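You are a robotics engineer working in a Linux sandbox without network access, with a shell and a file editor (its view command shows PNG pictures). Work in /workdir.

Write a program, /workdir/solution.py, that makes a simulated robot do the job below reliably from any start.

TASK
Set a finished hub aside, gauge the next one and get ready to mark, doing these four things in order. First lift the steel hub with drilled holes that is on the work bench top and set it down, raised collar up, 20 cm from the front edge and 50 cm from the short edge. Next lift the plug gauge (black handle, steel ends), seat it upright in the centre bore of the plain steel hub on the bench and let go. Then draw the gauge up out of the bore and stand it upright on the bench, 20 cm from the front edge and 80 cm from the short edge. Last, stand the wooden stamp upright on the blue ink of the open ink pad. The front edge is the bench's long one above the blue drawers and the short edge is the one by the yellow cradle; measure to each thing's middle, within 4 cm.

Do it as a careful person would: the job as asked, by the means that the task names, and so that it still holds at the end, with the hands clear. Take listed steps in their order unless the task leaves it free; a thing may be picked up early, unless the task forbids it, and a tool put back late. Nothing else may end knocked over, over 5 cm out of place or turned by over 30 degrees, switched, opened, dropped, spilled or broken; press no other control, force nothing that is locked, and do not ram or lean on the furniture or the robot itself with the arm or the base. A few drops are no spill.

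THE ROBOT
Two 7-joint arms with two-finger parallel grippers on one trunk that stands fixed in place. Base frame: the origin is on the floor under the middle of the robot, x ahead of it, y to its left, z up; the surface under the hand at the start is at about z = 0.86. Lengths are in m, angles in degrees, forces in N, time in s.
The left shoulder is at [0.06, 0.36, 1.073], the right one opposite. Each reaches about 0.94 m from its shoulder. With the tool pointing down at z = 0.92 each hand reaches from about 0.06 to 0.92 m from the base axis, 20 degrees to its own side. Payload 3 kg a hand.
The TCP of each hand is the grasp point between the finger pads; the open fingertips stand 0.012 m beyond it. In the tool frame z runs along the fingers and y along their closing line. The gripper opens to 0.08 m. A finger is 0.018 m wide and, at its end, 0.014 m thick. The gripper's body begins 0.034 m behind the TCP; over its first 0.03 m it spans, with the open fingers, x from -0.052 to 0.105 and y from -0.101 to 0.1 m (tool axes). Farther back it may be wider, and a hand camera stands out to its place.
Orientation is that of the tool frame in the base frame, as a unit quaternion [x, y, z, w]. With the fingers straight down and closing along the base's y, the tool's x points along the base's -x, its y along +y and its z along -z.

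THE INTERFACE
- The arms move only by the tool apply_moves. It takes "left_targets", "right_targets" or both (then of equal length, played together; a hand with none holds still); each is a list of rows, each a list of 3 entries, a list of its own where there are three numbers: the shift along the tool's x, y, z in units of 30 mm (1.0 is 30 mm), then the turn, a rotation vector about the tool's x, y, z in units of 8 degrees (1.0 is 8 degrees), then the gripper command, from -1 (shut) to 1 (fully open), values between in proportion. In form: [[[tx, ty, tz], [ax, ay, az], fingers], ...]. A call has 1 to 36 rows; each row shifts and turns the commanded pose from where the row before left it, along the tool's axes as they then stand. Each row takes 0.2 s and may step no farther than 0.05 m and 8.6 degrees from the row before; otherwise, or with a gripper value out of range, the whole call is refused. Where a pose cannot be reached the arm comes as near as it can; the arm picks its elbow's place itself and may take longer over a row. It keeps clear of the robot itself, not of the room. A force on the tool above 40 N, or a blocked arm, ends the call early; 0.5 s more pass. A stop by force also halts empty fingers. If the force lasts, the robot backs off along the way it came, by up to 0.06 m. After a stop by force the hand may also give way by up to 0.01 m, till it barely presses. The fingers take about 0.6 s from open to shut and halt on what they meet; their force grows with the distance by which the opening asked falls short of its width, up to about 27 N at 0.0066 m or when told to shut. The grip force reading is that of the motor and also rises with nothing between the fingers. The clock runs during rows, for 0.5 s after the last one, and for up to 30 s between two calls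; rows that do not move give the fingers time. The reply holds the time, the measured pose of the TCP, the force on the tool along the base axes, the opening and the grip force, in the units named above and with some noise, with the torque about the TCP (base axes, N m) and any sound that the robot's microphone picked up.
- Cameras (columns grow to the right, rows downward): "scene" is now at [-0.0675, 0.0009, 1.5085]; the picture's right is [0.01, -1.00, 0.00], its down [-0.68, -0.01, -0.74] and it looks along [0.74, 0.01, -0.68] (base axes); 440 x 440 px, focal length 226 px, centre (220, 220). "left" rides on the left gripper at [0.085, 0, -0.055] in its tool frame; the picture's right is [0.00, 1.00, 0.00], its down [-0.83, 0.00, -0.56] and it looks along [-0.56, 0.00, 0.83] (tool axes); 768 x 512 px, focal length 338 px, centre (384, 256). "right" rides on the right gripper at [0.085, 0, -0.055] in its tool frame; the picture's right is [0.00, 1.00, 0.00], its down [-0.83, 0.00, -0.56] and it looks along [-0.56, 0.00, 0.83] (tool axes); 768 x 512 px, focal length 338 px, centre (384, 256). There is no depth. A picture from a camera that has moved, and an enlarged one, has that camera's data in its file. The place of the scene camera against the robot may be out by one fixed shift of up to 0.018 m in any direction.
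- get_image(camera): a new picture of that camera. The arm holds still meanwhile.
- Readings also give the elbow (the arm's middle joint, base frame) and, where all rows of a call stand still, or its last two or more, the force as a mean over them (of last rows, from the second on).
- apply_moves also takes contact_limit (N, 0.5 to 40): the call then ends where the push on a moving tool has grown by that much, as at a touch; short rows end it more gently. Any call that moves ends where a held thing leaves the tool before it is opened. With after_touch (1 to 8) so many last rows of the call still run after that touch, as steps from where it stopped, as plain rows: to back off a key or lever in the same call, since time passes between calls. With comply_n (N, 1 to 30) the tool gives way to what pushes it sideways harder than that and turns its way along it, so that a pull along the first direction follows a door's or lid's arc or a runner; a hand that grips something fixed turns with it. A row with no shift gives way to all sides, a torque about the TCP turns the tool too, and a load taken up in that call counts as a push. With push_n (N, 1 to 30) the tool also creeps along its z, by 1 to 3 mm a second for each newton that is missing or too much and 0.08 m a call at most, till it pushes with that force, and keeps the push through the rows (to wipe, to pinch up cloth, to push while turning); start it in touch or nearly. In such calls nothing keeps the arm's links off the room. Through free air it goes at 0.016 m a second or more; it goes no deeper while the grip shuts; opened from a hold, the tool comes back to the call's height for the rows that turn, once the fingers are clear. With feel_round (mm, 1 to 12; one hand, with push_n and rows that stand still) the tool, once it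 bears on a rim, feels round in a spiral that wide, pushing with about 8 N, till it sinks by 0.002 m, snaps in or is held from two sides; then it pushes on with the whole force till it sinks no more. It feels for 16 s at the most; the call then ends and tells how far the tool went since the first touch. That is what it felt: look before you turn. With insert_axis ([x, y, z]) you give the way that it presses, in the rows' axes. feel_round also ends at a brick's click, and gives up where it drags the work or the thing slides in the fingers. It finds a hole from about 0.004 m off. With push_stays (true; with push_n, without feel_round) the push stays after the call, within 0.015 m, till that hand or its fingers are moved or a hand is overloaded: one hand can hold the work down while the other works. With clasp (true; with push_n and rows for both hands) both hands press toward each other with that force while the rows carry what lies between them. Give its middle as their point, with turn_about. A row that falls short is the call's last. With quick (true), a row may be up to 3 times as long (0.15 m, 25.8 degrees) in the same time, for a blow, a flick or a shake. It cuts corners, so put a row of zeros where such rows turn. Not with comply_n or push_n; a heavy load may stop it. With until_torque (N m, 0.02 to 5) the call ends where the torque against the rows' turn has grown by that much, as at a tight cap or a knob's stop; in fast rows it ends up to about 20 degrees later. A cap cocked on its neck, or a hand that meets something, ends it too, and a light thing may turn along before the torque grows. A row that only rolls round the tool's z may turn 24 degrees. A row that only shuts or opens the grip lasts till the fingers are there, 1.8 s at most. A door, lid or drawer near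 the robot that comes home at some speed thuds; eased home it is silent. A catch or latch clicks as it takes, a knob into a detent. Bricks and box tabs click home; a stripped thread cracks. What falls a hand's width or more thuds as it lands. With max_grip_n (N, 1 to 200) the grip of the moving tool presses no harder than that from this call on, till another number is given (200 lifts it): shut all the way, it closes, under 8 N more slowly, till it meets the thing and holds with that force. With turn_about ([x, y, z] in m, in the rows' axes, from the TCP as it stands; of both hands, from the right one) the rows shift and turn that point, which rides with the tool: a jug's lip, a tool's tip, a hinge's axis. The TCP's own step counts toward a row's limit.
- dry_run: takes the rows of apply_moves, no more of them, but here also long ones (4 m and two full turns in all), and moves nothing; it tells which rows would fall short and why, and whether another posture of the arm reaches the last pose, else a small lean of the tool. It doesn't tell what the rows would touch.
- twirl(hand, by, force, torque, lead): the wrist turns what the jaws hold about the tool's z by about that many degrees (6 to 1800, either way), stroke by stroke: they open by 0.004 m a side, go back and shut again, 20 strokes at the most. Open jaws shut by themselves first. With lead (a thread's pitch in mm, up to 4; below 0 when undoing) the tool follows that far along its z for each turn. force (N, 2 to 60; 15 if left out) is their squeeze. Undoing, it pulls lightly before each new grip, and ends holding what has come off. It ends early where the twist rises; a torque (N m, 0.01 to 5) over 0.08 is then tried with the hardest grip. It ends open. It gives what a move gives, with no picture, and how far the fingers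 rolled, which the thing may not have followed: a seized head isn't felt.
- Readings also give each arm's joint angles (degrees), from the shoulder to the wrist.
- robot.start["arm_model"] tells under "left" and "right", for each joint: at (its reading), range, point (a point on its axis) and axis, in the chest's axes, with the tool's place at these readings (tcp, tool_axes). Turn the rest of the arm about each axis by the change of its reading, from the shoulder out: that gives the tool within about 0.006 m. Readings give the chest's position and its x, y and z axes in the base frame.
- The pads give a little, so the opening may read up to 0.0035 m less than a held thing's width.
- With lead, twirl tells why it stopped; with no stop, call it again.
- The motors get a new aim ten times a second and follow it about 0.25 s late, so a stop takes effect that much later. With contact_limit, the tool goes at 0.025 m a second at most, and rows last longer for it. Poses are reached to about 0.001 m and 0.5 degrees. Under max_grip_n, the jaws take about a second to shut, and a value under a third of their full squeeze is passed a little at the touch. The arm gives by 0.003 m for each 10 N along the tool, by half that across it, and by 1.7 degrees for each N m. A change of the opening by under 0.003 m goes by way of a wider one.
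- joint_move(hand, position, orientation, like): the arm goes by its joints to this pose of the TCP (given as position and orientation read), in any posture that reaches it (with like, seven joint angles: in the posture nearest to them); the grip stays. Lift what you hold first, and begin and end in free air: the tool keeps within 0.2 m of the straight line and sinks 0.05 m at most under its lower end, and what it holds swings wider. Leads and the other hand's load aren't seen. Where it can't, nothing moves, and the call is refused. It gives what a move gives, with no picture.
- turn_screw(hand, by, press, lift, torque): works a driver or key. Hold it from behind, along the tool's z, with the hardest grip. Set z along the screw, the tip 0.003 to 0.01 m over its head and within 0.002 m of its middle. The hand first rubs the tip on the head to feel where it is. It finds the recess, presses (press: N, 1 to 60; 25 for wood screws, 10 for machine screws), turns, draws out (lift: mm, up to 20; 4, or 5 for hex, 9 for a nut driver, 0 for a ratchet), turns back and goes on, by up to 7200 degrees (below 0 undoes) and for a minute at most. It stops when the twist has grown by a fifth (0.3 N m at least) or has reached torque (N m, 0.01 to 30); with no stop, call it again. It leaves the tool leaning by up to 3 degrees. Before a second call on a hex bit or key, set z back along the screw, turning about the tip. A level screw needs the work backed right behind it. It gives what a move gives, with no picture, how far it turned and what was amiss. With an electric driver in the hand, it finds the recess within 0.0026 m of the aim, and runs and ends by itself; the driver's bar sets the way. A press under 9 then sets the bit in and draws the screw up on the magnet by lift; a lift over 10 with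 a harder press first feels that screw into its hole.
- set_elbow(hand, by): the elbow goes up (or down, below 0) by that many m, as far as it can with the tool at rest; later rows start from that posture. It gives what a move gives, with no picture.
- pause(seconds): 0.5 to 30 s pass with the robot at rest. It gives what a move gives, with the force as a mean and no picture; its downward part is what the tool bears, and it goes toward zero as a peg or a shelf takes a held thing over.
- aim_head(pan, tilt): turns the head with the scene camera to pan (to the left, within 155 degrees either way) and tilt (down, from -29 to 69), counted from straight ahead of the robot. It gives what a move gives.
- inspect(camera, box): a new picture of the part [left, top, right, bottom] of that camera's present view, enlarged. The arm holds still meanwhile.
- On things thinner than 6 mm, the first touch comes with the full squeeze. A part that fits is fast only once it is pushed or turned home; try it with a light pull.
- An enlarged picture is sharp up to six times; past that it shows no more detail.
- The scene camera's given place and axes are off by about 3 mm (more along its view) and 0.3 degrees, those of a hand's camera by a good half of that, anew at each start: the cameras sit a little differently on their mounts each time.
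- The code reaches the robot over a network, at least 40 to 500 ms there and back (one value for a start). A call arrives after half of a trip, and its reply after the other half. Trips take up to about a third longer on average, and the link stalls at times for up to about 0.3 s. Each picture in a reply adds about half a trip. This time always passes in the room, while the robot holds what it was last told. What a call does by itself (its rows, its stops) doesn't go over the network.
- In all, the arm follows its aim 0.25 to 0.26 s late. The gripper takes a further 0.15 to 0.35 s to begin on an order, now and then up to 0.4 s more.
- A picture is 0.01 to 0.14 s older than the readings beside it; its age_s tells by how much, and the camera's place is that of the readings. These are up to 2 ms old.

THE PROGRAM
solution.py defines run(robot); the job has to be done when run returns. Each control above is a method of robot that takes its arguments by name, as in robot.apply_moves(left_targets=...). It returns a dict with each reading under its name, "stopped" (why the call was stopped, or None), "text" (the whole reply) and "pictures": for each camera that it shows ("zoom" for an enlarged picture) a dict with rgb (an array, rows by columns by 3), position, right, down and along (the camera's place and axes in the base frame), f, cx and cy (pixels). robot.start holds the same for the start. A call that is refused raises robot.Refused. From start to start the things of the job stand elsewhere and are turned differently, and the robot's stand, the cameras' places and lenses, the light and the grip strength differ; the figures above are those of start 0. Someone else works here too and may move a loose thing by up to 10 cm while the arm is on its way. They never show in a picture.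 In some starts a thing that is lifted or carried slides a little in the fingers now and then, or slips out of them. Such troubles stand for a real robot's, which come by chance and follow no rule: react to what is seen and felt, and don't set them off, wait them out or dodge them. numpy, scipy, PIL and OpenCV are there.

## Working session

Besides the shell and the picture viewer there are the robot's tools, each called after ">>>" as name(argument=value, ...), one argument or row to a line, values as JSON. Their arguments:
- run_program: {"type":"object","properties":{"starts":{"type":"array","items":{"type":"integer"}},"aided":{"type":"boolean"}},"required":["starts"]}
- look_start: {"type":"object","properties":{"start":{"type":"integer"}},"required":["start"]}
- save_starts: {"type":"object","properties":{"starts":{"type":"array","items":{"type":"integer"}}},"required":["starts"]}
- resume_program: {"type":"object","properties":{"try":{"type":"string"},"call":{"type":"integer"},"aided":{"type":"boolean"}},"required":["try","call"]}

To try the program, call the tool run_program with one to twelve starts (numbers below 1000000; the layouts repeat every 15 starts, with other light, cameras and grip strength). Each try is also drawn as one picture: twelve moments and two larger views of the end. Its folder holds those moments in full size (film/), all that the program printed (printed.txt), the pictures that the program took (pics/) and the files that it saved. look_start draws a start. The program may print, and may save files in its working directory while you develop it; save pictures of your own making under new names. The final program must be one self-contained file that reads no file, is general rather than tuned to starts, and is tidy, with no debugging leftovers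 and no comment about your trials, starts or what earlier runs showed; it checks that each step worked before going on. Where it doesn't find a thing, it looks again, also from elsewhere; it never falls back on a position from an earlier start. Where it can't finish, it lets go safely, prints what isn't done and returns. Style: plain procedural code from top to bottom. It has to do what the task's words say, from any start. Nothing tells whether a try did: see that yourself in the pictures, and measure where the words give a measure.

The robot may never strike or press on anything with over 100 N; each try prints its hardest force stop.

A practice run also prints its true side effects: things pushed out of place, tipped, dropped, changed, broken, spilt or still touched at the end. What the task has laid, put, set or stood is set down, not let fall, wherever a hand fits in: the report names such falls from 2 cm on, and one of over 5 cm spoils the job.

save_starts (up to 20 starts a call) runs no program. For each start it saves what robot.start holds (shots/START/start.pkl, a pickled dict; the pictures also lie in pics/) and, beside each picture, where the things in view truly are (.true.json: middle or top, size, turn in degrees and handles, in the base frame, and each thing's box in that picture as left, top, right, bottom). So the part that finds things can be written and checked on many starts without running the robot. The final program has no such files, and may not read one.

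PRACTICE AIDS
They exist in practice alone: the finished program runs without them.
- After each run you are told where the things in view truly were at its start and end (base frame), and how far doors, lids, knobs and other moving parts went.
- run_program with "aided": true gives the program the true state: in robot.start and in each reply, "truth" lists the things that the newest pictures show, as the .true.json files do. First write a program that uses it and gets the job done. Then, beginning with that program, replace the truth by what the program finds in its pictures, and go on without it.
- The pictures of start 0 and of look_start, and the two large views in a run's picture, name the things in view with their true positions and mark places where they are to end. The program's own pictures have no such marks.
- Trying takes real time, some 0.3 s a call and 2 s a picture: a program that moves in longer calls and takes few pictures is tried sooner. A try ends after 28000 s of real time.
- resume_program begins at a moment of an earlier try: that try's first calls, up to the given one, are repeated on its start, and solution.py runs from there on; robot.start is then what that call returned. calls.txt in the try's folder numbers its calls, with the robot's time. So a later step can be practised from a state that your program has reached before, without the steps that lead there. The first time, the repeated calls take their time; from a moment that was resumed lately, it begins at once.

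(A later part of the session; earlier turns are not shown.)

```bash
cd /workdir && ls && cat dev/build.sh && wc -l src/*.py && cat src/p0_head.py src/p1_pictures.py
```

```text
__pycache__
data
dev
pics
runs
shots
solution.py
src
start0
#!/bin/bash
cd /workdir; cat src/p*.py > solution.py; [ "$1" = final ] || cat dev/log.py >> solution.py; python -m py_compile solution.py && wc -l solution.py
   82 src/p0_head.py
  180 src/p1_pictures.py
  359 src/p2_find.py
   80 src/p3_map.py
  200 src/p4_paths.py
  155 src/p5_robot.py
  132 src/p6_plans.py
  278 src/p7_steps.py
 1466 total
"""Set the drilled hub aside, gauge the plain hub, stand the gauge down and ink the stamp.

Lengths are in metres, angles in degrees and forces in newtons. A pose is a pair of a position
and a rotation matrix in the base frame. The origin of a thing is the middle of its underside.
"""
import itertools

import cv2
import numpy as np
from scipy import ndimage
from scipy.spatial.transform import Rotation

HANDS = ("left", "right")
THINGS = ("drilled hub", "plain hub", "gauge", "stamp", "ink")
UP = np.array([0.0, 0.0, 1.0])
BENCH_Z = 0.86

# Round things as stacks of cylinders: (radius, bottom, top).
HUB_RADIUS = 0.095
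BORE_RADIUS = 0.023
HUB = [(0.0945, 0.0, 0.0135), (0.0375, 0.0135, 0.0335)]
HUB_HOLES = [(0.013, 0.066, 0), (0.006, 0.078, 30), (0.006, 0.078, 60), (0.0045, 0.054, 45)]
GAUGE = [(0.0228, 0.001, 0.030), (0.0095, 0.030, 0.124), (0.023, 0.124, 0.140)]
STAMP_BASE = (0.031, 0.016, 0.016)
STAMP_KNOB = [(0.012, 0.018), (0.007, 0.033), (0.011, 0.047), (0.016, 0.056), (0.016, 0.066),
              (0.011, 0.074), (0.004, 0.078)]
INK_SIZE = (0.096, 0.058)
INK_HEIGHT = 0.014


class Trouble(Exception):
    """A step did not go as planned."""


# ---------------------------------------------------------------- geometry

def unit(vector):
    return vector / np.maximum(np.linalg.norm(vector, axis=-1, keepdims=True), 1e-9)


def turn(axis, degrees):
    return Rotation.from_rotvec(unit(np.asarray(axis, float)) * np.radians(degrees)).as_matrix()


def heading(degrees):
    return np.array([np.cos(np.radians(degrees)), np.sin(np.radians(degrees)), 0.0])


def bearing(vector):
    return float(np.degrees(np.arctan2(vector[1], vector[0])))


def angle_between(first, second):
    return float(np.degrees(np.arccos(np.clip(unit(first) @ unit(second), -1, 1))))


def on_bench(point, height=0.0):
    return np.array([point[0], point[1], BENCH_Z + height])


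def flat_distance(first, second):
    return float(np.hypot(first[0] - second[0], first[1] - second[1]))


def circle(radius, height, count):
    angles = np.linspace(0, 2 * np.pi, count, endpoint=False)
    return np.stack([radius * np.cos(angles), radius * np.sin(angles), np.full(count, height)], 1)


def box_corners(xs, ys, zs):
    return np.array(list(itertools.product(xs, ys, zs)), float)


def best_on_grid(score, start, spans, counts):
    """Maximise a vectorised score on ever finer grids round the best point so far."""
    best, spans = np.array(start, float), np.array(spans, float)
    for count in counts:
        grid = best + np.array(list(itertools.product(*[np.linspace(-s, s, count) for s in spans])))
        scores = score(grid)
        best, spans = grid[np.argmax(scores)], spans * 2.5 / (count - 1)
    return best, float(np.max(scores))


# ---------------------------------------------------------------- pictures

def project(view, points):
    offset = points - view["position"]
    scale = view["f"] / np.maximum(offset @ view["along"], 1e-3)
    return np.stack([view["cx"] - 0.5 + scale * (offset @ view["right"]),
                     view["cy"] - 0.5 + scale * (offset @ view["down"])], -1)


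def rays(view, pixels):
    """Directions through pixels, scaled to unit depth."""
    return (view["along"] + (pixels[..., :1] + 0.5 - view["cx"]) / view["f"] * view["right"]
            + (pixels[..., 1:] + 0.5 - view["cy"]) / view["f"] * view["down"])


def at_height(view, pixels, height):
    """Where the rays through pixels meet a level plane that high above the bench."""
    ray = rays(view, np.asarray(pixels, float))
    drop = BENCH_Z + height - view["position"][2]
    return view["position"] + ray * drop / np.minimum(ray[..., 2:], -1e-3)


def sample(view, image, points):
    """Values of an image of this view at 3D points; zero outside the picture."""
    pixels = np.clip(project(view, points), -1e4, 1e4).astype(np.float32)
    values = cv2.remap(image, pixels.reshape(-1, pixels.shape[-2], 2), None, cv2.INTER_LINEAR)
    return values.reshape(pixels.shape[:-1] + image.shape[2:])


def silhouette(view, hulls):
    mask = np.zeros(view["rgb"].shape[:2], np.uint8)
    for points in hulls:
        pixels = np.round(np.clip(project(view, points), -4000, 4000) * 16).astype(np.int32)
        cv2.fillConvexPoly(mask, cv2.convexHull(pixels), 1, shift=4)
    return mask


def finger_hulls(pose, gap):
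    hulls = []
    for side in (1, -1):
        pad = box_corners((-0.011, 0.011), (gap / 2 - 0.003, gap / 2 + 0.017), (-0.008, 0.013))
        shank = np.vstack([box_corners((-0.011, 0.011), (gap / 2 + 0.006, gap / 2 + 0.018), (-0.004,)),
                           box_corners((-0.014, 0.014), (gap / 2 + 0.004, gap / 2 + 0.046), (-0.045,))])
        hulls += [pose[0] + (part * (1, side, 1)) @ pose[1].T for part in (pad, shank)]
    return hulls


def camera_axes(picture):
    return Rotation.from_matrix(np.column_stack([picture[k] for k in ("right", "down", "along")])).as_matrix()


def new_lens(picture, pose):
    """How a hand camera is said to sit on its tool, with no corrections yet."""
    return {"place": pose[1].T @ (picture["position"] - pose[0]), "axes": pose[1].T @ camera_axes(picture),
            "shift": np.zeros(3), "gain": np.ones(3)}


def make_view(picture, gap, lens):
    """A hand camera's picture with its place and colours corrected and the fingers masked."""
    rotation = camera_axes(picture) @ lens["axes"].T
    view = dict(picture, picture=picture, gap=gap, pose=(picture["position"] - rotation @ lens["place"], rotation))
    view["position"] = picture["position"] + rotation @ lens["shift"]
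    view["image"] = picture["rgb"].astype(np.float32) * lens["gain"].astype(np.float32)
    view["free"] = 1 - silhouette(view, finger_hulls(view["pose"], gap)).astype(np.float32)
    return view


def level_grid(xs, ys, height):
    return np.stack(np.broadcast_arrays(xs[:, None], ys[None, :], BENCH_Z + height), -1)


def calibrate_lens(views, lens):
    """Colour gains that make the bench mid grey, and the camera's offset from its given place.

    The offset is found from the borders between the black pads and the grey fingers.
    """
    first = views[0]
    bench = level_grid(np.arange(0.42, 0.85, 0.01), np.arange(-0.5, 0.55, 0.01), 0.0)
    colours = np.vstack([sample(view, view["image"], bench)[sample(view, view["free"], bench) > 0.99]
                         for view in views])
    gain = 128 / np.maximum(np.median(colours, 0), 10)

    grey = cv2.GaussianBlur(np.median([view["image"].mean(2) for view in views], 0), (0, 0), 1.0)
    run = np.linspace(0.12, 0.88, 12)[:, None]
    corner = np.array([0.009, first["gap"] / 2 + 0.0092, -0.005])
    border = np.vstack([corner + run * (0, 0, 0.0155), corner + run * (-0.018, 0, 0)])
    position, rotation = first["pose"]

    def contrast(shifts):
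        total = 0
        for side, outward in itertools.product((1, -1), (1, -1)):
            points = (border + (0, outward * 0.0005, 0)) * (1, side, 1) - shifts[:, None]
            total = total + outward * sample(first, grey, position + points @ rotation.T).mean(1)
        return total

    shift, _ = best_on_grid(contrast, np.zeros(3), [0.005] * 3, (17, 7, 7))
    return {"gain": lens["gain"] * gain, "shift": lens["shift"] + shift}


def edge_field(view, blur):
    """Per pixel, the direction of the edge as a doubled angle, weighted by its soft strength."""
    key = ("edges", blur)
    if key not in view:
        brightness_and_tint = np.array([[1 / 3, 1 / 3, 1 / 3], [2, -4, 2]], np.float32)
        image = cv2.GaussianBlur(view["image"] @ brightness_and_tint.T, (0, 0), blur)
        gx = cv2.Sobel(image, cv2.CV_32F, 1, 0, scale=blur / 8)
        gy = cv2.Sobel(image, cv2.CV_32F, 0, 1, scale=blur / 8)
        xx, yy, xy = (gx * gx).sum(2), (gy * gy).sum(2), (gx * gy).sum(2)
        strength = np.sqrt(xx + yy) + 1e-3
        weight = view["free"] / (strength * (strength + 6))
        view[key] = np.dstack([(xx - yy) * weight, 2 * xy * weight])
    return view[key]


def edge_support(view, blur, points, tangents):
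    """How well the picture shows an edge at each 3D point that runs along its tangent."""
    run = unit(project(view, points + 0.001 * tangents) - project(view, points))
    field = sample(view, edge_field(view, blur), points)
    return -(field[..., 0] * (run[..., 0] ** 2 - run[..., 1] ** 2)
             + field[..., 1] * 2 * run[..., 0] * run[..., 1])


def hidden_by(cylinder, points, eye):
    radius, bottom, top = cylinder
    ray = eye - points
    a = np.maximum((ray[:, :2] ** 2).sum(1), 1e-12)
    b = (ray[:, :2] * points[:, :2]).sum(1)
    c = (points[:, :2] ** 2).sum(1) - (radius - 0.0005) ** 2
    root = np.sqrt(np.maximum(b * b - a * c, 0))
    rise = np.where(np.abs(ray[:, 2]) < 1e-9, 1e-9, ray[:, 2])
    ends = np.sort([(bottom + 0.0005 - points[:, 2]) / rise, (top - 0.0005 - points[:, 2]) / rise], 0)
    enter = np.maximum(np.maximum((-b - root) / a, ends[0]), 0)
    return np.minimum(np.minimum((-b + root) / a, ends[1]), 1) > enter + 1e-6


def outline(cylinders, eye, rings=()):
    """Visible edge points and their tangents of a stack of cylinders, in its own frame."""
    points, tangents = [], []
    for radius, height in [(c[0], z) for c in cylinders for z in c[1:]] + list(rings):
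        ring = circle(radius, height, int(np.clip(radius * 1800, 16, 72)))
        points.append(ring)
        tangents.append(unit(np.cross(UP, ring)))
    for radius, bottom, top in cylinders:
        distance = np.hypot(*eye[:2])
        if distance > radius * 1.5:
            for side in (1, -1):
                flank = radius * heading(bearing(eye) + side * np.degrees(np.arccos(radius / distance)))
                heights = np.arange(bottom + 0.002, top, 0.004)
                points.append(flank + heights[:, None] * UP)
                tangents.append(np.tile(UP, (len(heights), 1)))
    points, tangents = np.vstack(points), np.vstack(tangents)
    seen = ~np.any([hidden_by(cylinder, points, eye) for cylinder in cylinders], 0)
    return points[seen], tangents[seen]


def colour_masks(view):
    """Soft masks of the colours by which the things are known."""
    if "masks" not in view:
        image = cv2.GaussianBlur(view["image"], (0, 0), 0.7)
        hue, saturation, value = cv2.split(cv2.cvtColor(image / 255, cv2.COLOR_RGB2HSV))
        chroma = saturation * value
        masks = {
            "green": (hue > 95) & (hue < 165) & (saturation > 0.3) & (chroma > 0.08),
            "red": ((hue > 335) | (hue < 14)) & (saturation > 0.4) & (chroma > 0.08),
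            "blue": (hue > 205) & (hue < 245) & (saturation > 0.33) & (chroma > 0.15),
            "wood": (hue > 14) & (hue < 42) & (saturation > 0.22) & (saturation < 0.8) & (chroma > 0.09),
            "black": (value < 0.28) & (chroma < 0.1),
            "steel": (saturation < 0.3) & ((image @ (0.5, -1, 0.5) > 4.5 * value) | (view["rgb"].max(2) > 250)),
        }
        view["masks"] = {name: mask * view["free"] for name, mask in masks.items()}
    return view["masks"]


def blobs(mask, least):
    """Middles and pixel lists of the connected patches of a mask."""
    count, labels, stats, middles = cv2.connectedComponentsWithStats((mask > 0.5).astype(np.uint8))
    return [(middles[i], np.argwhere(labels == i)[:, ::-1].astype(float))
            for i in range(1, count) if stats[i, cv2.CC_STAT_AREA] >= least]
```

```bash
cd /workdir && cat src/p2_find.py
```

```text
# ---------------------------------------------------------------- finding things

def top_down(view, xs, ys, height):
    """The view redrawn as if from straight above; rows run along x and columns along y."""
    grid = level_grid(xs, ys, height)
    ahead = (grid - view["position"]) @ view["along"] > 0.02
    free = cv2.erode((sample(view, view["free"], grid) > 0.99) * ahead.astype(np.float32), np.ones((7, 7)))
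    return {"image": sample(view, view["image"], grid), "free": free}


def edge_strength(views, starts, run, lengths, outward):
    """Median change of colour across each of some parallel lines on the bench top."""
    points = starts[:, None] + lengths[None, :, None] * run
    changes = []
    for view in views:
        inner, outer = (sample(view, view["image"], points + side * 0.003 * outward) for side in (-1, 1))
        seen = np.all([sample(view, view["free"], points + side * 0.003 * outward) > 0.99 for side in (-1, 1)], 0)
        changes.append(np.where(seen, np.abs(inner - outer).max(-1), np.nan))
    changes = np.hstack(changes)
    return np.array([np.nanmedian(row) if np.isfinite(row).sum() > 20 else 0.0 for row in changes])


def first_edge(strength):
    """Index of the first strong peak, or None."""
    strong = np.flatnonzero(strength > max(12.0, 0.4 * strength.max()))
    return None if len(strong) == 0 else strong[0] + int(np.argmax(strength[strong[0]:strong[0] + 6]))


def find_bench(views):
    """The corner between the front and the short edge, with the directions into the bench."""
    best = None
    steps = np.arange(0.0, 0.5, 0.002)
    for skew in np.arange(-12, 12.1, 0.75):
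        inward, leftward = heading(skew), heading(skew + 90)
        starts = on_bench((0.6, 0.0)) - steps[:, None] * inward
        strength = edge_strength(views, starts, leftward, np.arange(-0.5, 0.65, 0.01), inward)
        index = first_edge(strength)
        if index is not None and (best is None or strength[index] > best[0]):
            best = (strength[index], starts[index], inward, leftward)
    if best is None:
        return None
    _, front, inward, leftward = best
    starts = front + np.arange(0.45, 1.15, 0.002)[:, None] * leftward
    index = first_edge(edge_strength(views, starts, inward, np.arange(0.01, 0.25, 0.004), leftward))
    return None if index is None else {"corner": starts[index], "inward": inward, "rightward": -leftward}


def bench_point(bench, from_front, from_short):
    return bench["corner"] + from_front * bench["inward"] + from_short * bench["rightward"]


def over_bench(bench, points, margin=0.0):
    offset = points - bench["corner"]
    deep, along = offset @ bench["inward"], offset @ bench["rightward"]
    return (deep > margin) & (deep < 0.85 - margin) & (along > margin) & (along < 1.6 - margin)


def fit_outline(views, cylinders, origin, span, rotation=np.eye(3), rings=()):
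    """Slide a round thing level until its outline lies on the pictures' edges."""
    distance = min(np.linalg.norm(view["position"] - origin) / view["f"] for view in views)
    for reach, counts in ((span, (13,)), (span / 4, (7, 7))):
        blur = float(np.clip(np.round(reach / 8 / distance), 1, 4))
        models = [outline(cylinders, rotation.T @ (view["position"] - origin), rings) for view in views]

        def score(places):
            places = np.column_stack([places, np.full(len(places), origin[2])])[:, None]
            return sum(edge_support(view, blur, places + points @ rotation.T, tangents @ rotation.T).mean(1)
                       for view, (points, tangents) in zip(views, models))

        place, total = best_on_grid(score, origin[:2], [reach] * 2, counts)
        origin = np.array([*place, origin[2]])
    return origin, total / len(views)


def showing(views, points, share=0.5):
    """The views in which at least that share of the points is in sight."""
    return [view for view in views if sample(view, view["free"], points[None]).mean() >= share]


def ring_response(plan, radius, cell):
    reach = int(radius / cell) + 3
    rows, columns = np.mgrid[-reach:reach + 1, -reach:reach + 1]
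    weight = np.exp(-0.5 * (np.hypot(rows, columns) - radius / cell) ** 2)
    doubled = 2 * np.arctan2(rows, columns)
    field = edge_field(plan, 1.0)
    return sum(cv2.filter2D(field[..., i], -1, (weight * wave(doubled) / weight.sum()).astype(np.float32),
                            borderType=cv2.BORDER_CONSTANT) for i, wave in enumerate((np.cos, np.sin)))


def fit_holes(views, centre):
    """Fit the drilled hub's pattern of holes near a centre; gives the centre and how clear it is."""
    rims = [(circle(radius, 0.0, int(radius * 900)), distance * heading(angle + quarter))
            for radius, distance, angle in HUB_HOLES for quarter in range(0, 360, 90)]
    points = np.vstack([rim + place for rim, place in rims])
    tangents = unit(np.cross(UP, np.vstack([rim for rim, _ in rims])))
    scale = min(np.linalg.norm(view["position"] - centre) / view["f"] for view in views)
    blur = float(np.clip(np.round(0.001 / scale), 1, 2))

    def score(grid):
        turns = Rotation.from_euler("z", grid[:, 2:], degrees=True).as_matrix().transpose(0, 2, 1)
        places = np.column_stack([grid[:, :2], np.full(len(grid), BENCH_Z + 0.014)])[:, None]
        return np.mean([edge_support(view, blur, places + points @ turns, tangents @ turns).mean(1)
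                        for view in views], 0)

    grid = box_corners(*(np.arange(-0.008, 0.009, 0.004) + c for c in centre[:2]), np.arange(0, 90, 3))
    best, value = best_on_grid(score, grid[np.argmax(score(grid))], (0.004, 0.004, 3), (5, 5, 5, 5))
    return on_bench(best), value


def find_hubs(views, middle, reach):
    """Hubs that lie collar up within reach of a point, the clearest first."""
    cell = 0.003
    xs, ys = (np.arange(m - reach - 0.11, m + reach + 0.11, cell) for m in middle[:2])
    responses = []
    for view in views:
        flange, collar = top_down(view, xs, ys, HUB[0][2]), top_down(view, xs, ys, HUB[1][2])
        responses.append(ring_response(flange, HUB[0][0], cell) * 0.5
                         + ring_response(collar, HUB[1][0], cell) * 0.25
                         + ring_response(collar, BORE_RADIUS + 0.001, cell) * 0.25)
    response = np.sort(responses, 0)[-3:].mean(0)
    peaks = np.argwhere((response == ndimage.maximum_filter(response, 41)) & (response > 0.1))
    hubs = []
    for row, column in sorted(peaks, key=lambda peak: -response[tuple(peak)])[:4]:
        centre = on_bench((xs[row], ys[column]))
        usable = showing(views, centre + circle(0.06, 0.02, 24), 0.6)
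        if usable and flat_distance(centre, middle) <= reach:
            centre, score = fit_outline(usable, HUB, centre, 0.008, rings=[(BORE_RADIUS + 0.0007, HUB[1][2])])
            flange = centre + np.vstack([circle(radius, HUB[0][2], 36) for radius in (0.05, 0.088)])[None]
            steel = (sum(sample(view, colour_masks(view)["steel"], flange).sum() for view in usable)
                     / sum(sample(view, view["free"], flange).sum() for view in usable))
            if score > 0.18 and steel > 0.3:
                nearest = sorted(usable, key=lambda view: np.linalg.norm(view["position"] - centre))[:3]
                by_holes, holes = fit_holes(nearest, centre)
                hubs.append({"origin": by_holes if holes > 0.2 else centre, "score": score, "holes": holes})
    return sorted(hubs, key=lambda hub: -hub["score"])


def gauge_colours(view, origin, rotation):
    """How well a gauge in this pose explains the black handle and the two coloured rings."""
    eye = rotation.T @ (view["position"] - origin)
    facing = np.array([heading(bearing(eye) + side) for side in (-35, 0, 35)])
    masks, found = colour_masks(view), []
    for colour, radius, heights in (("black", 0.0096, np.arange(0.048, 0.108, 0.004)),
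                                    ("green", 0.011, [0.040]), ("red", 0.011, [0.115])):
        points = np.vstack([radius * facing + height * UP for height in heights])
        points = points[~np.any([hidden_by(c, points, eye) for c in (GAUGE[0], GAUGE[2])], 0)]
        if len(points):
            points = (origin + points @ rotation.T)[None]
            free = sample(view, view["free"], points).sum()
            mask = masks[colour] if colour == "black" else cv2.dilate(masks[colour], np.ones((3, 3)))
            if free > 0.4 * points.shape[1]:
                found.append(sample(view, mask, points).sum() / free)
    return float(np.mean(found)) if len(found) >= 2 else None


def lying_rotation(direction):
    return turn(UP, direction) @ turn((0, 1, 0), 90)


def find_gauge(views, middle, reach):
    """The gauge, standing or lying, within reach of a point; it is traced from its green ring."""
    guesses = []
    for view in views:
        for pixel, patch in blobs(colour_masks(view)["green"], 3):
            ring = at_height(view, pixel, 0.039)
            width = np.ptp(patch, axis=0).max() * np.linalg.norm(ring - view["position"]) / view["f"]
            if flat_distance(ring, middle) > reach + 0.04 or width > 0.05:
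                continue
            poses = [(on_bench(ring + 0.007 * heading(bearing(ring - view["position"]))), np.eye(3))]
            ring = on_bench(at_height(view, pixel, 0.028), GAUGE[0][0])
            poses += [(ring - 0.039 * heading(way), lying_rotation(way)) for way in range(0, 360, 5)]
            fits = [gauge_colours(view, *pose) or 0.0 for pose in poses]
            guesses += [(fits[i], *poses[i]) for i in (0, 1 + int(np.argmax(fits[1:]))) if fits[i] > 0.5]
    best, tried = None, []
    for _, origin, rotation in sorted(guesses, key=lambda guess: -guess[0]):
        if any(flat_distance(origin, o) < 0.01 and np.allclose(rotation, r, atol=0.1) for o, r in tried):
            continue
        tried.append((origin, rotation))
        usable = showing(views, origin + np.outer(np.arange(0, 0.14, 0.01), rotation[:, 2]), 0.6)
        if not usable:
            continue
        origin, edges = fit_outline(usable, GAUGE, origin, 0.014, rotation)
        colours = [c for c in (gauge_colours(view, origin, rotation) for view in usable) if c is not None]
        if colours and np.mean(colours) > 0.5 and edges > 0.15:
            score = (edges + np.mean(colours)) * min(len(usable), 2) / min(len(views), 2)
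            if best is None or score > best["score"]:
                best = {"origin": origin, "rotation": rotation, "score": score, "edges": edges}
    return best


def stamp_hulls(origin, rotation):
    x, y, z = STAMP_BASE
    rings = [circle(radius, height, 14) for radius, height in STAMP_KNOB]
    parts = [box_corners((-x, x), (-y, y), (0.004, z)), np.vstack(rings[:2]), np.vstack(rings[1:3]),
             np.vstack(rings[2:])]
    return [origin + part @ rotation.T for part in parts]


def window(view, point, size):
    """The wood mask of a view cut down to a square round a point."""
    half = int(size * view["f"] / max((point - view["position"]) @ view["along"], 0.05))
    height, width = view["free"].shape
    left, top = np.clip(project(view, point).astype(int) - half, 0, (width - 2, height - 2))
    part = np.s_[top:top + 2 * half, left:left + 2 * half]
    return dict(view, rgb=view["rgb"][part], free=view["free"][part], wood=colour_masks(view)["wood"][part],
                cx=view["cx"] - left, cy=view["cy"] - top)


def stamp_overlap(windows, origin, rotation):
    hulls = stamp_hulls(origin, rotation)
    shares = []
    for part in windows:
        drawn = silhouette(part, hulls) * part["free"]
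        shares.append((drawn * part["wood"]).sum() / (np.maximum(drawn, part["wood"]).sum() + 1))
    return float(np.mean(shares))


def climb(score, start, steps, rounds=5):
    """Maximise a score by trying one step at a time, with ever shorter steps."""
    best, steps = np.array(start, float), np.array(steps, float)
    value = score(best)
    while rounds:
        trials = [best + side * step for step in np.diag(steps) for side in (1, -1)]
        values = [score(trial) for trial in trials]
        if max(values) > value:
            best, value = trials[int(np.argmax(values))], max(values)
        else:
            steps, rounds = steps / 2, rounds - 1
    return best, value


def stamp_pose(rest, middle, yaw, floor=0.0):
    """Pose of the stamp from the way it rests, its middle on the bench and its turn."""
    lean, height = {"upright": (np.eye(3), 0.0), "on side": (turn((1, 0, 0), 90), 0.016),
                    "on end": (turn((0, 1, 0), 104), 0.031)}[rest]
    rotation = turn(UP, yaw) @ lean
    return on_bench(np.asarray(middle[:2]) - 0.035 * rotation[:2, 2], height + floor), rotation


def find_stamp(views, middle, reach, floor=0.0):
    """The stamp, standing or lying, within reach of a point; its outline is fitted to wood colour."""
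    best, tried = None, []
    for view in views:
        wood = cv2.morphologyEx(colour_masks(view)["wood"], cv2.MORPH_CLOSE, np.ones((5, 5)))
        for pixel, patch in blobs(wood, 60):
            spot = at_height(view, pixel, floor + 0.028)
            scale = (spot - view["position"]) @ view["along"] / view["f"]
            if (flat_distance(spot, middle) > reach + 0.02 or not 0.0006 < len(patch) * scale ** 2 < 0.007
                    or np.ptp(patch, axis=0).max() * scale > 0.15
                    or any(flat_distance(spot, other) < 0.02 for other in tried)):
                continue
            tried.append(spot)
            usable = showing(views, spot + circle(0.025, 0.0, 8), 0.7) or [view]
            usable = sorted(usable, key=lambda v: np.linalg.norm(v["position"] - spot))[:4]
            windows = [window(other, spot, 0.085) for other in usable]
            for rest, yaws, favour in (("upright", 180, 0.05), ("on side", 360, 0.0), ("on end", 360, 0.0)):
                def score(x):
                    return stamp_overlap(windows, *stamp_pose(rest, x[:2], x[2], floor)) + favour

                starts = sorted(([*spot[:2], yaw] for yaw in range(0, yaws, 30)), key=score)[-2:]
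                x, value = max((climb(score, x, (0.008, 0.008, 16)) for x in starts), key=lambda fit: fit[1])
                if value > 0.55 and (best is None or value > best["score"]):
                    origin, rotation = stamp_pose(rest, x[:2], x[2], floor)
                    best = {"origin": origin, "rotation": rotation, "score": value}
    return best


def find_ink(views, middle, reach):
    """The blue ink within reach of a point; the x axis of its rotation is its long side."""
    half = np.array(INK_SIZE) / 2
    run = np.linspace(-0.9, 0.9, 12)
    border = np.vstack([np.column_stack(pair) for side in (np.ones(12), -np.ones(12))
                        for pair in ((run, side), (side, run))])
    across = np.where(np.abs(border) == 1, border, 0)
    probes = [np.column_stack([border * half + depth * across, np.zeros(len(border))])
              for depth in (-0.006, -0.002, 0.002, 0.006)]
    best, tried = None, []
    for view in views:
        for _, patch in blobs(colour_masks(view)["blue"], 150):
            centre, size, _ = cv2.minAreaRect(at_height(view, patch, INK_HEIGHT)[:, :2].astype(np.float32))
            if (flat_distance(centre, middle) > reach + 0.03 or not 0.035 < max(size) < 0.125
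                    or any(flat_distance(centre, other) < 0.015 for other in tried)):
                continue
            tried.append(centre)
            usable = showing(views, on_bench(centre, INK_HEIGHT) + circle(0.04, 0.0, 12), 0.7) or [view]
            fields = [(2 * colour_masks(other)["blue"] - 1) * other["free"] for other in usable]

            def score(grid):
                turns = Rotation.from_euler("z", grid[:, 2:], degrees=True).as_matrix().transpose(0, 2, 1)
                places = np.column_stack([grid[:, :2], np.full(len(grid), BENCH_Z + INK_HEIGHT)])[:, None]
                return np.mean([side * sample(other, field, places + probe @ turns).mean(1)
                                for other, field in zip(usable, fields)
                                for side, probe in zip((1, 1, -1, -1), probes)], 0)

            grid = box_corners(*(np.arange(-0.036, 0.037, 0.006) + c for c in centre), np.arange(0, 180, 10))
            x, value = best_on_grid(score, grid[np.argmax(score(grid))], (0.006, 0.006, 8), (5, 5, 5, 5))
            if value > 0.35 and (best is None or value > best["score"]):
                best = {"origin": on_bench(x, INK_HEIGHT), "rotation": turn(UP, x[2]), "score": value}
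    return best


def gauge_hulls(origin, rotation, grow=0.0):
    return [origin + np.vstack([circle(radius + grow, height, 16) for height in (bottom - grow, top + grow)])
            @ rotation.T for radius, bottom, top in GAUGE]


def fit_held_gauge(view, origin, rotation):
    """The pose of the gauge between the fingers, where it may have slid down or swung."""
    axis, closing = rotation[:, 2], view["pose"][1][:, 1]
    ahead, length = unit(np.cross(closing, axis)), 0.13
    top = origin + length * axis

    def poses(grid):
        """Each row holds the shifts of the plug and the top ahead, the slide and the shift aside."""
        turns = Rotation.from_rotvec(np.outer(np.arcsin((grid[:, 1] - grid[:, 0]) / length), np.cross(axis, ahead)))
        return (top + grid[:, 1:] @ np.array([ahead, axis, closing]) + turns.apply(origin - top),
                turns.as_matrix() @ rotation)

    def scorer(near, blur):
        eye = near[1].T @ (view["position"] - near[0])
        points, tangents = outline(GAUGE, eye, [(0.011, 0.036), (0.011, 0.042), (0.011, 0.112)])
        facing = np.array([0.011 * heading(bearing(eye) + side) for side in (-50, -25, 0, 25, 50)])
        rings = [(cv2.GaussianBlur(colour_masks(view)[colour], (0, 0), blur), facing + height * UP)
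                 for colour, height in (("green", 0.0395), ("red", 0.115))]

        def score(grid):
            origins, rotations = poses(grid)
            origins, rotations = origins[:, None], rotations.transpose(0, 2, 1)
            colours = sum(sample(view, mask, origins + ring @ rotations).mean(1) for mask, ring in rings)
            edges = edge_support(view, blur, origins + points @ rotations, tangents @ rotations).mean(1)
            return edges + 0.06 * blur * colours
        return score

    grid = box_corners(np.arange(-0.036, 0.037, 0.002), np.arange(-0.009, 0.01, 0.003),
                       np.arange(-0.02, 0.007, 0.002), (0.0,))
    best = grid[np.argmax(scorer((origin, rotation), 3.0)(grid))]
    for blur, span in ((2.0, 0.003), (1.0, 0.0012)):
        near = [part[0] for part in poses(best[None])]
        best, value = best_on_grid(scorer(near, blur), best, [span] * 4, (7, 5))
    return tuple(part[0] for part in poses(best[None])), value


def fit_held_stamp(view, origin, rotation):
    """The pose of the stamp between the fingers, where it may have slid or turned."""
    tcp, axes = view["pose"]
    windows = [window(view, origin + 0.035 * rotation[:, 2], 0.08)]

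    def pose(x):
        swung = turn(axes[:, 1], x[0]) @ turn(rotation[:, 2], x[1])
        return tcp + swung @ (origin - tcp) + axes @ x[2:], swung @ rotation

    def score(x):
        return stamp_overlap(windows, *pose(x)) - 0.001 * np.abs(x[:2]).sum()

    start = max(([tilt, 0, 0, 0, 0] for tilt in range(-40, 41, 8)), key=lambda x: score(np.array(x, float)))
    x, value = climb(score, start, (4, 6, 0.002, 0.001, 0.002), 4)
    return pose(x), value
```

```bash
cd /workdir && cat src/p4_paths.py src/p5_robot.py
```

```text
# ---------------------------------------------------------------- paths and their rating

TOOL_DOWN = np.diag([-1.0, 1.0, -1.0])
TRAVEL_Z = BENCH_Z + 0.29
MARGIN = 0.04

# Spheres (x, y, z, radius) in the tool frame that cover the hand, its camera and the wrist.
HAND_SPHERES = np.array([(0, y, -0.064, 0.034) for y in np.linspace(-0.072, 0.072, 5)]
                        + [(-0.026, 0, -0.06, 0.027), (0.05, 0, -0.07, 0.022), (0.085, 0, -0.058, 0.026),
                           (0, 0, -0.12, 0.05), (0, 0, -0.17, 0.055), (0, 0, -0.22, 0.06)])
FINGER_SPHERES = np.array([(0, side * y, z, radius) for side in (1, -1)
                           for y, z, radius in ((0.047, 0.001, 0.011), (0.058, -0.022, 0.013))])

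# Spheres in each thing's own frame.
SPHERES = {
    "hub": np.vstack([np.column_stack([circle(0.083, 0.007, 20), np.full(20, 0.013)]),
                      np.column_stack([circle(0.055, 0.004, 10), np.full(10, 0.018)]),
                      np.column_stack([circle(0.022, 0.016, 6), np.full(6, 0.02)])]),
    "gauge": np.array([(0, 0, 0.018, 0.025), (0, 0, 0.055, 0.014), (0, 0, 0.085, 0.014), (0, 0, 0.125, 0.025)]),
    "stamp": np.array([(0.015, 0, 0.014, 0.021), (-0.015, 0, 0.014, 0.021), (0, 0, 0.061, 0.018)]),
    "ink": np.column_stack([box_corners((-0.035, 0, 0.035), np.linspace(-0.09, 0.09, 7), (-0.02,)),
                            np.full(21, 0.022)]),
}


def tool_rotation(way, lean, spin=0.0):
    """Fingers down, leaning toward a direction, with the camera behind them unless spun."""
    return turn(UP, way) @ turn((0, 1, 0), -lean) @ turn(UP, spin) @ TOOL_DOWN


def rest_pose(hand):
    return np.array([0.38, 0.56 if hand == "left" else -0.56, 1.25]), tool_rotation(0, 0)


def shifted(pose, shift):
    return pose[0] + shift, pose[1]


def compose(pose, inner):
    return pose[0] + pose[1] @ inner[0], pose[1] @ inner[1]


def inverse(pose):
    return -pose[1].T @ pose[0], pose[1].T


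def placed(spheres, pose):
    return np.column_stack([pose[0] + spheres[:, :3] @ pose[1].T, spheres[:, 3]])


def eased(count):
    """Fractions of the way for that many rows, gentle at both ends."""
    run = np.arange(1, count + 1) / count
    return run - 0.7 * np.sin(2 * np.pi * run) / (2 * np.pi)


def pose_numbers(arm, pose):
    """Position, lean and spin, with the spin unwound the way that the last joint allows."""
    down = pose[1][:, 2]
    lean = unit(np.cross(-UP, down)) * np.radians(angle_between(-UP, down))
    level = Rotation.from_rotvec(-lean).as_matrix() @ pose[1] @ TOOL_DOWN
    middle = bearing(pose[0] - 0.2 * down - arm["points"][0]) + arm["middle_spin"]
    spin = middle + (bearing(level[:, 0]) - middle + 180) % 360 - 180
    return np.array([*pose[0], *lean, np.radians(spin)])


def line(arm, start, goal, step=0.028):
    """A path, as a list of poses, straight from one pose to another."""
    first, last = pose_numbers(arm, start), pose_numbers(arm, goal)
    change = last - first
    degrees = np.degrees(np.linalg.norm(change[3:6]) + abs(change[6]))
    count = int(np.ceil(max(np.linalg.norm(change[:3]) / step, degrees / 4.9, 1)))
    numbers = first + eased(count)[:, None] * change
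    rotations = (Rotation.from_rotvec(numbers[:, 3:6]) * Rotation.from_rotvec(numbers[:, 6:] * UP)).as_matrix()
    return list(zip(numbers[:, :3], rotations @ TOOL_DOWN))


def lines(arm, poses, step=0.028):
    return [pose for start, goal in zip(poses, poses[1:]) for pose in line(arm, start, goal, step)]


def swing(start, pivot, axis, angles, shifts=0.0):
    """A path that turns the tool rigidly about an axis through a pivot."""
    turns = Rotation.from_rotvec(np.outer(np.radians(angles), unit(axis))).as_matrix()
    return list(zip(pivot + turns @ (start[0] - pivot) + shifts, turns @ start[1]))


def travel_path(arm, start, goal):
    """Up, over and down, for an empty hand."""
    if flat_distance(start[0], goal[0]) < 0.03 and angle_between(start[1][:, 0], goal[1][:, 0]) < 12:
        return line(arm, start, goal)
    high = []
    for position, rotation in (start, goal):
        rise = max(TRAVEL_Z - position[2], 0.0)
        inward = unit((arm["points"][0] - position) * (1, 1, 0))
        stretch = max(flat_distance(position, arm["points"][0]) - 0.7, 0.0)
        high.append((position + rise * UP + min(stretch, 0.6 * rise) * inward, rotation))
    return lines(arm, [start, *high, goal])


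def carry_path(start, middle, goal, spin, rise, detour):
    """A level carry that takes the load's middle to a goal and turns it about the vertical."""
    way = goal - middle
    aside = detour * unit(np.cross(UP, way))
    run = eased(int(np.ceil(max((np.linalg.norm(way) + 1.5 * abs(detour)) / 0.018, abs(spin) / 3.5, 2))))
    shifts = np.outer(run, way * (1, 1, 0)) + np.outer(np.sin(np.pi * run), aside) + rise * UP
    lift = [shifted(start, share * rise * UP) for share in eased(int(np.ceil(abs(rise) / 0.012)))]
    path = lift + swing(start, middle, UP, run * spin, shifts)
    drop = way[2] - rise
    return path + [shifted(path[-1], share * drop * UP) for share in eased(int(np.ceil(abs(drop) / 0.012)))]


def read_arm(start, hand):
    """The arm's kinematic model in the base frame."""
    model = start["arm_model"][hand]
    chest, axes = np.array(start["chest position"]), np.array(start["chest axes"])
    limits = np.radians(model["range"])
    joint_axes = unit(np.array(model["axis"]) @ axes)
    tool = Rotation.from_matrix((np.array(model["tool_axes"]) @ axes).T).as_matrix()
    return {"at": np.radians(model["at"]), "limits": limits, "axes": joint_axes,
            "points": chest + np.array(model["point"]) @ axes, "tcp": chest + np.array(model["tcp"]) @ axes,
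            "tool": tool, "middle_spin": -np.degrees(limits[6].mean()) * np.sign(joint_axes[6] @ tool[:, 2])}


def arm_frames(arm, angles):
    """Joint axes, points on them and the tool's pose for many sets of joint angles."""
    rotation, shift = np.tile(np.eye(3), (len(angles), 1, 1)), np.zeros((len(angles), 3))
    axes, points = [], []
    for joint in range(7):
        axes.append(rotation @ arm["axes"][joint])
        points.append(rotation @ arm["points"][joint] + shift)
        step = Rotation.from_rotvec(axes[-1] * (angles[:, joint, None] - arm["at"][joint])).as_matrix()
        rotation, shift = step @ rotation, (step @ (shift - points[-1])[..., None])[..., 0] + points[-1]
    return np.stack(axes, 1), np.stack(points, 1), rotation @ arm["tcp"] + shift, rotation @ arm["tool"]


def track(arm, angles, position, rotation):
    """Joint angles that follow the tool to the next pose, the joints' points and the miss."""
    low, high = arm["limits"].T + np.radians([[2, 2, 2, 26, 2, 2, 2], [-2] * 7])
    for iteration in range(4):
        axes, points, tcp, tool = arm_frames(arm, angles)
        twist = 0.5 * np.cross(tool, rotation, axis=1).sum(2)
        error = np.hstack([position - tcp, 0.2 * twist])
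        if iteration == 3:
            return angles, points, np.linalg.norm(error, axis=1)
        jacobian = np.concatenate([np.cross(axes, tcp[:, None] - points), 0.2 * axes], 2)
        weights = np.clip(np.minimum(angles - low, high - angles) / 0.25, 0.1, 1)[..., None] * jacobian
        normal = jacobian.transpose(0, 2, 1) @ weights + 2e-5 * np.eye(6)
        change = (weights @ np.linalg.solve(normal, error[..., None]))[..., 0]
        angles = np.clip(angles + np.clip(change, -0.3, 0.3), low, high)


def thing_spheres(job, ignore):
    parts = [placed(SPHERES[name.split()[-1]], (thing["origin"], thing["rotation"]))
             for name, thing in job["things"].items() if name not in ignore]
    return np.vstack(parts + [np.zeros((0, 4))])


def clearance(job, centres, others):
    """Distance from points to the mapped obstacles and to a set of spheres."""
    cells = np.moveaxis((centres - MAP_LOW) / CELL - 0.5, -1, 0)
    distance = ndimage.map_coordinates(job["field"], cells, order=1, mode="nearest")
    if len(others):
        squares = ((centres ** 2).sum(-1)[..., None] - 2 * centres @ others[:, :3].T
                   + (others[:, :3] ** 2).sum(1))
        distance = np.minimum(distance, (np.sqrt(np.maximum(squares, 0)) - others[:, 3]).min(-1))
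    return distance


def rate(job, hand, paths, angles, ignore=(), loads=None):
    """A cost for each path from reach, joint limits and clearance, and the joints at its end.

    A cost of 100 or more means a collision, one of 1000 or more a pose out of reach.
    """
    arm = job["arms"][hand]
    idle = HANDS[1 - HANDS.index(hand)]
    others = np.vstack([thing_spheres(job, ignore), placed(HAND_SPHERES, rest_pose(idle))])
    spheres = np.tile(np.vstack([HAND_SPHERES, FINGER_SPHERES]), (len(paths), 1, 1))
    if loads is not None:
        spheres = np.concatenate([spheres, loads], 1)
    radii = np.hstack([np.full((len(paths), 3), 0.075), spheres[..., 3]])
    body = 3 + len(HAND_SPHERES)
    angles = np.broadcast_to(angles, (len(paths), 7))
    room, slack, miss = np.ones(radii.shape), np.full((len(paths), 7), np.pi), np.zeros(len(paths))
    for index in range(1, max(map(len, paths)) + 2, 2):
        position, rotation = (np.array(part) for part in zip(*[path[min(index, len(path) - 1)] for path in paths]))
        angles, points, error = track(arm, angles, position, rotation)
        forearm = points[:, 4:5] + np.array([0, 0.3, 0.6])[:, None] * (points[:, 3:4] - points[:, 4:5])
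        centres = np.concatenate([forearm, position[:, None] + spheres[..., :3] @ rotation.transpose(0, 2, 1)], 1)
        distance = clearance(job, centres, others)
        distance[:, :body] = np.minimum(distance[:, :body], centres[:, :body, 2] - BENCH_Z + 0.015)
        room, miss = np.minimum(room, distance - radii), np.maximum(miss, error)
        limits = arm["limits"].T + np.radians([[0, 0, 0, 20, 0, 0, 0], [0] * 7])
        slack = np.minimum(slack, np.minimum(angles - limits[0], limits[1] - angles))
    margin = np.where(np.arange(radii.shape[1]) < body, MARGIN, MARGIN / 2)
    costs = (8 * (np.maximum(1 - room / margin, 0) ** 2).sum(1) + 100 * (room.min(1) < -0.006)
             + 4 * (np.maximum(1 - slack / np.radians(28), 0) ** 2).sum(1) + 1000 * (miss > 0.004))
    return costs, angles


# ---------------------------------------------------------------- moving and looking

OPEN, SHUT = 1.0, -1.0

# Left position, right position and lean: one view of the bench's front, three for stereo.
SURVEY = [((0.38, 0.56, 1.25), (0.38, -0.27, 1.25), -12),
          ((0.43, 0.36, 1.27), (0.43, -0.23, 1.27), 24),
          ((0.47, 0.28, 1.32), (0.47, -0.31, 1.32), 24),
          ((0.50, 0.36, 1.37), (0.50, -0.23, 1.37), 24)]


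def measured(job, hand):
    reading = job["reading"]
    return np.array(reading[hand + "_position"]), Rotation.from_quat(reading[hand + "_orientation"]).as_matrix()


def joint_angles(job, hand):
    return np.radians(job["reading"][hand + "_joint angles"])


def finger_gap(job, hand):
    return job["reading"][hand + "_finger_gap"]


def rows_along(start, path, grip):
    rows = []
    for pose in path:
        shift, rotation = compose(inverse(start), pose)
        rows.append([(shift / 0.03).tolist(),
                     (Rotation.from_matrix(rotation).as_rotvec(degrees=True) / 8).tolist(), grip])
        start = pose
    return rows


def follow(job, paths, touch=None):
    """Move the hands along their paths. Returns whether a touch of that force ended the move."""
    options = {} if touch is None else {"contact_limit": touch}
    length = max(map(len, paths.values()))
    for first in range(0, length, 36):
        parts = {hand: (path + path[-1:] * (length - len(path)))[first:first + 36] for hand, path in paths.items()}
        rows = {hand + "_targets": rows_along(job["aim"][hand], part, job["grip"][hand])
                for hand, part in parts.items()}
        job["reading"] = job["robot"].apply_moves(**rows, **options)
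        stopped = job["reading"]["stopped"]
        for hand, part in parts.items():
            now = measured(job, hand)
            if stopped and "as much as was asked" in stopped:
                way = unit(part[-1][0] - job["aim"][hand][0])
                job["aim"][hand] = (part[-1][0] + way * (way @ (now[0] - part[-1][0])), part[-1][1])
                return True
            astray = (np.linalg.norm(now[0] - part[-1][0]) > 0.02
                      or Rotation.from_matrix(now[1].T @ part[-1][1]).magnitude() > np.radians(5))
            if stopped or astray:
                job["aim"].update({other: measured(job, other) for other in parts})
                raise Trouble(stopped or f"the {hand} hand fell short of its pose")
            job["aim"][hand] = part[-1]
    return False


def move(job, hand, goal, step=0.028, touch=None):
    return follow(job, {hand: line(job["arms"][hand], job["aim"][hand], goal, step) + [goal]}, touch)


def move_exactly(job, hand, goal, step=0.028):
    """Move through free air, then take out what the arm has fallen short by."""
    move(job, hand, goal, step)
    for _ in range(2):
        follow(job, {hand: [goal] * 2})
        if np.linalg.norm(measured(job, hand)[0] - goal[0]) < 0.0006:
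            break
        job["aim"][hand] = measured(job, hand)
    follow(job, {hand: [goal]})


def set_grip(job, hand, grip):
    job["grip"][hand] = grip
    follow(job, {hand: [job["aim"][hand]]})


def borne_weight(job, hand):
    job["reading"] = job["robot"].pause(seconds=0.5)
    return -job["reading"][hand + "_mean force"][2]


def in_reach(job, hand, path):
    """The robot's own verdict on a path from where the hand is."""
    picked = [path[i] for i in np.unique(np.linspace(0, len(path) - 1, 34).round().astype(int))]
    try:
        reply = job["robot"].dry_run(**{hand + "_targets": rows_along(job["aim"][hand], picked, job["grip"][hand])})
    except job["robot"].Refused:
        return True
    return "short" not in reply["text"]


def park(job, hand):
    if np.linalg.norm(job["aim"][hand][0] - rest_pose(hand)[0]) > 0.01:
        follow(job, {hand: travel_path(job["arms"][hand], job["aim"][hand], rest_pose(hand))})


def take_view(job, hand):
    picture = job["robot"].get_image(camera=hand)["pictures"][hand]
    return make_view(picture, finger_gap(job, hand), job["lens"][hand])


def find(name, views, middle, reach):
    if name.endswith("hub"):
        hubs = [hub for hub in find_hubs(views, middle, reach) if (hub["holes"] > 0.2) == (name == "drilled hub")]
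        return dict(hubs[0], rotation=np.eye(3)) if hubs else None
    return {"gauge": find_gauge, "stamp": find_stamp, "ink": find_ink}[name](views, middle, reach)


def find_again(job, name, view):
    """Find a thing anew in a view; returns how far it is from where it was thought to be."""
    known = job["things"][name]
    found = find(name, [view], known["origin"], 0.14)
    if found is None:
        raise Trouble(f"the {name} is not in sight where it was")
    job["things"][name] = found
    return flat_distance(found["origin"], known["origin"])


def survey_views(job, offset):
    views = {hand: [] for hand in HANDS}
    for *positions, lean in SURVEY:
        goals = [(np.add(position, offset), tool_rotation(0, lean)) for position in positions]
        follow(job, {hand: line(job["arms"][hand], job["aim"][hand], goal) + [goal]
                     for hand, goal in zip(HANDS, goals)})
        for hand in HANDS:
            views[hand].append(take_view(job, hand))
    return views


def survey(job, wanted):
    """Look over the bench with both hands, from other places too if a wanted thing is missing."""
    job["things"] = {}
    for offset in ((0, 0, 0), (-0.06, -0.1, -0.03), (0.06, 0.1, 0.02)):
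        views = survey_views(job, offset)
        if "field" not in job:
            for hand in HANDS:
                job["lens"][hand].update(calibrate_lens(views[hand], job["lens"][hand]))
                views[hand] = [make_view(view["picture"], view["gap"], job["lens"][hand]) for view in views[hand]]
        job["bench"] = job.get("bench") or find_bench([views[hand][0] for hand in HANDS])
        for name in THINGS:
            found = job["things"].get(name) or find(name, views["left"] + views["right"], on_bench((0.7, 0)), 0.7)
            if found:
                job["things"][name] = found
        points = [confirmed(stereo_points(views[hand][2], views[hand][1::2]), views[hand][2],
                            views[hand][:1] + views[other]) for hand, other in zip(HANDS, HANDS[::-1])]
        job["field"] = distance_field(height_map(np.vstack(points), thing_spheres(job, ())))
        if job["bench"] and all(name in job["things"] for name in wanted):
            return
    missing = [name for name in wanted if name not in job["things"]]
    raise Trouble("not found: " + (", ".join(missing) or "the bench's edges"))
```

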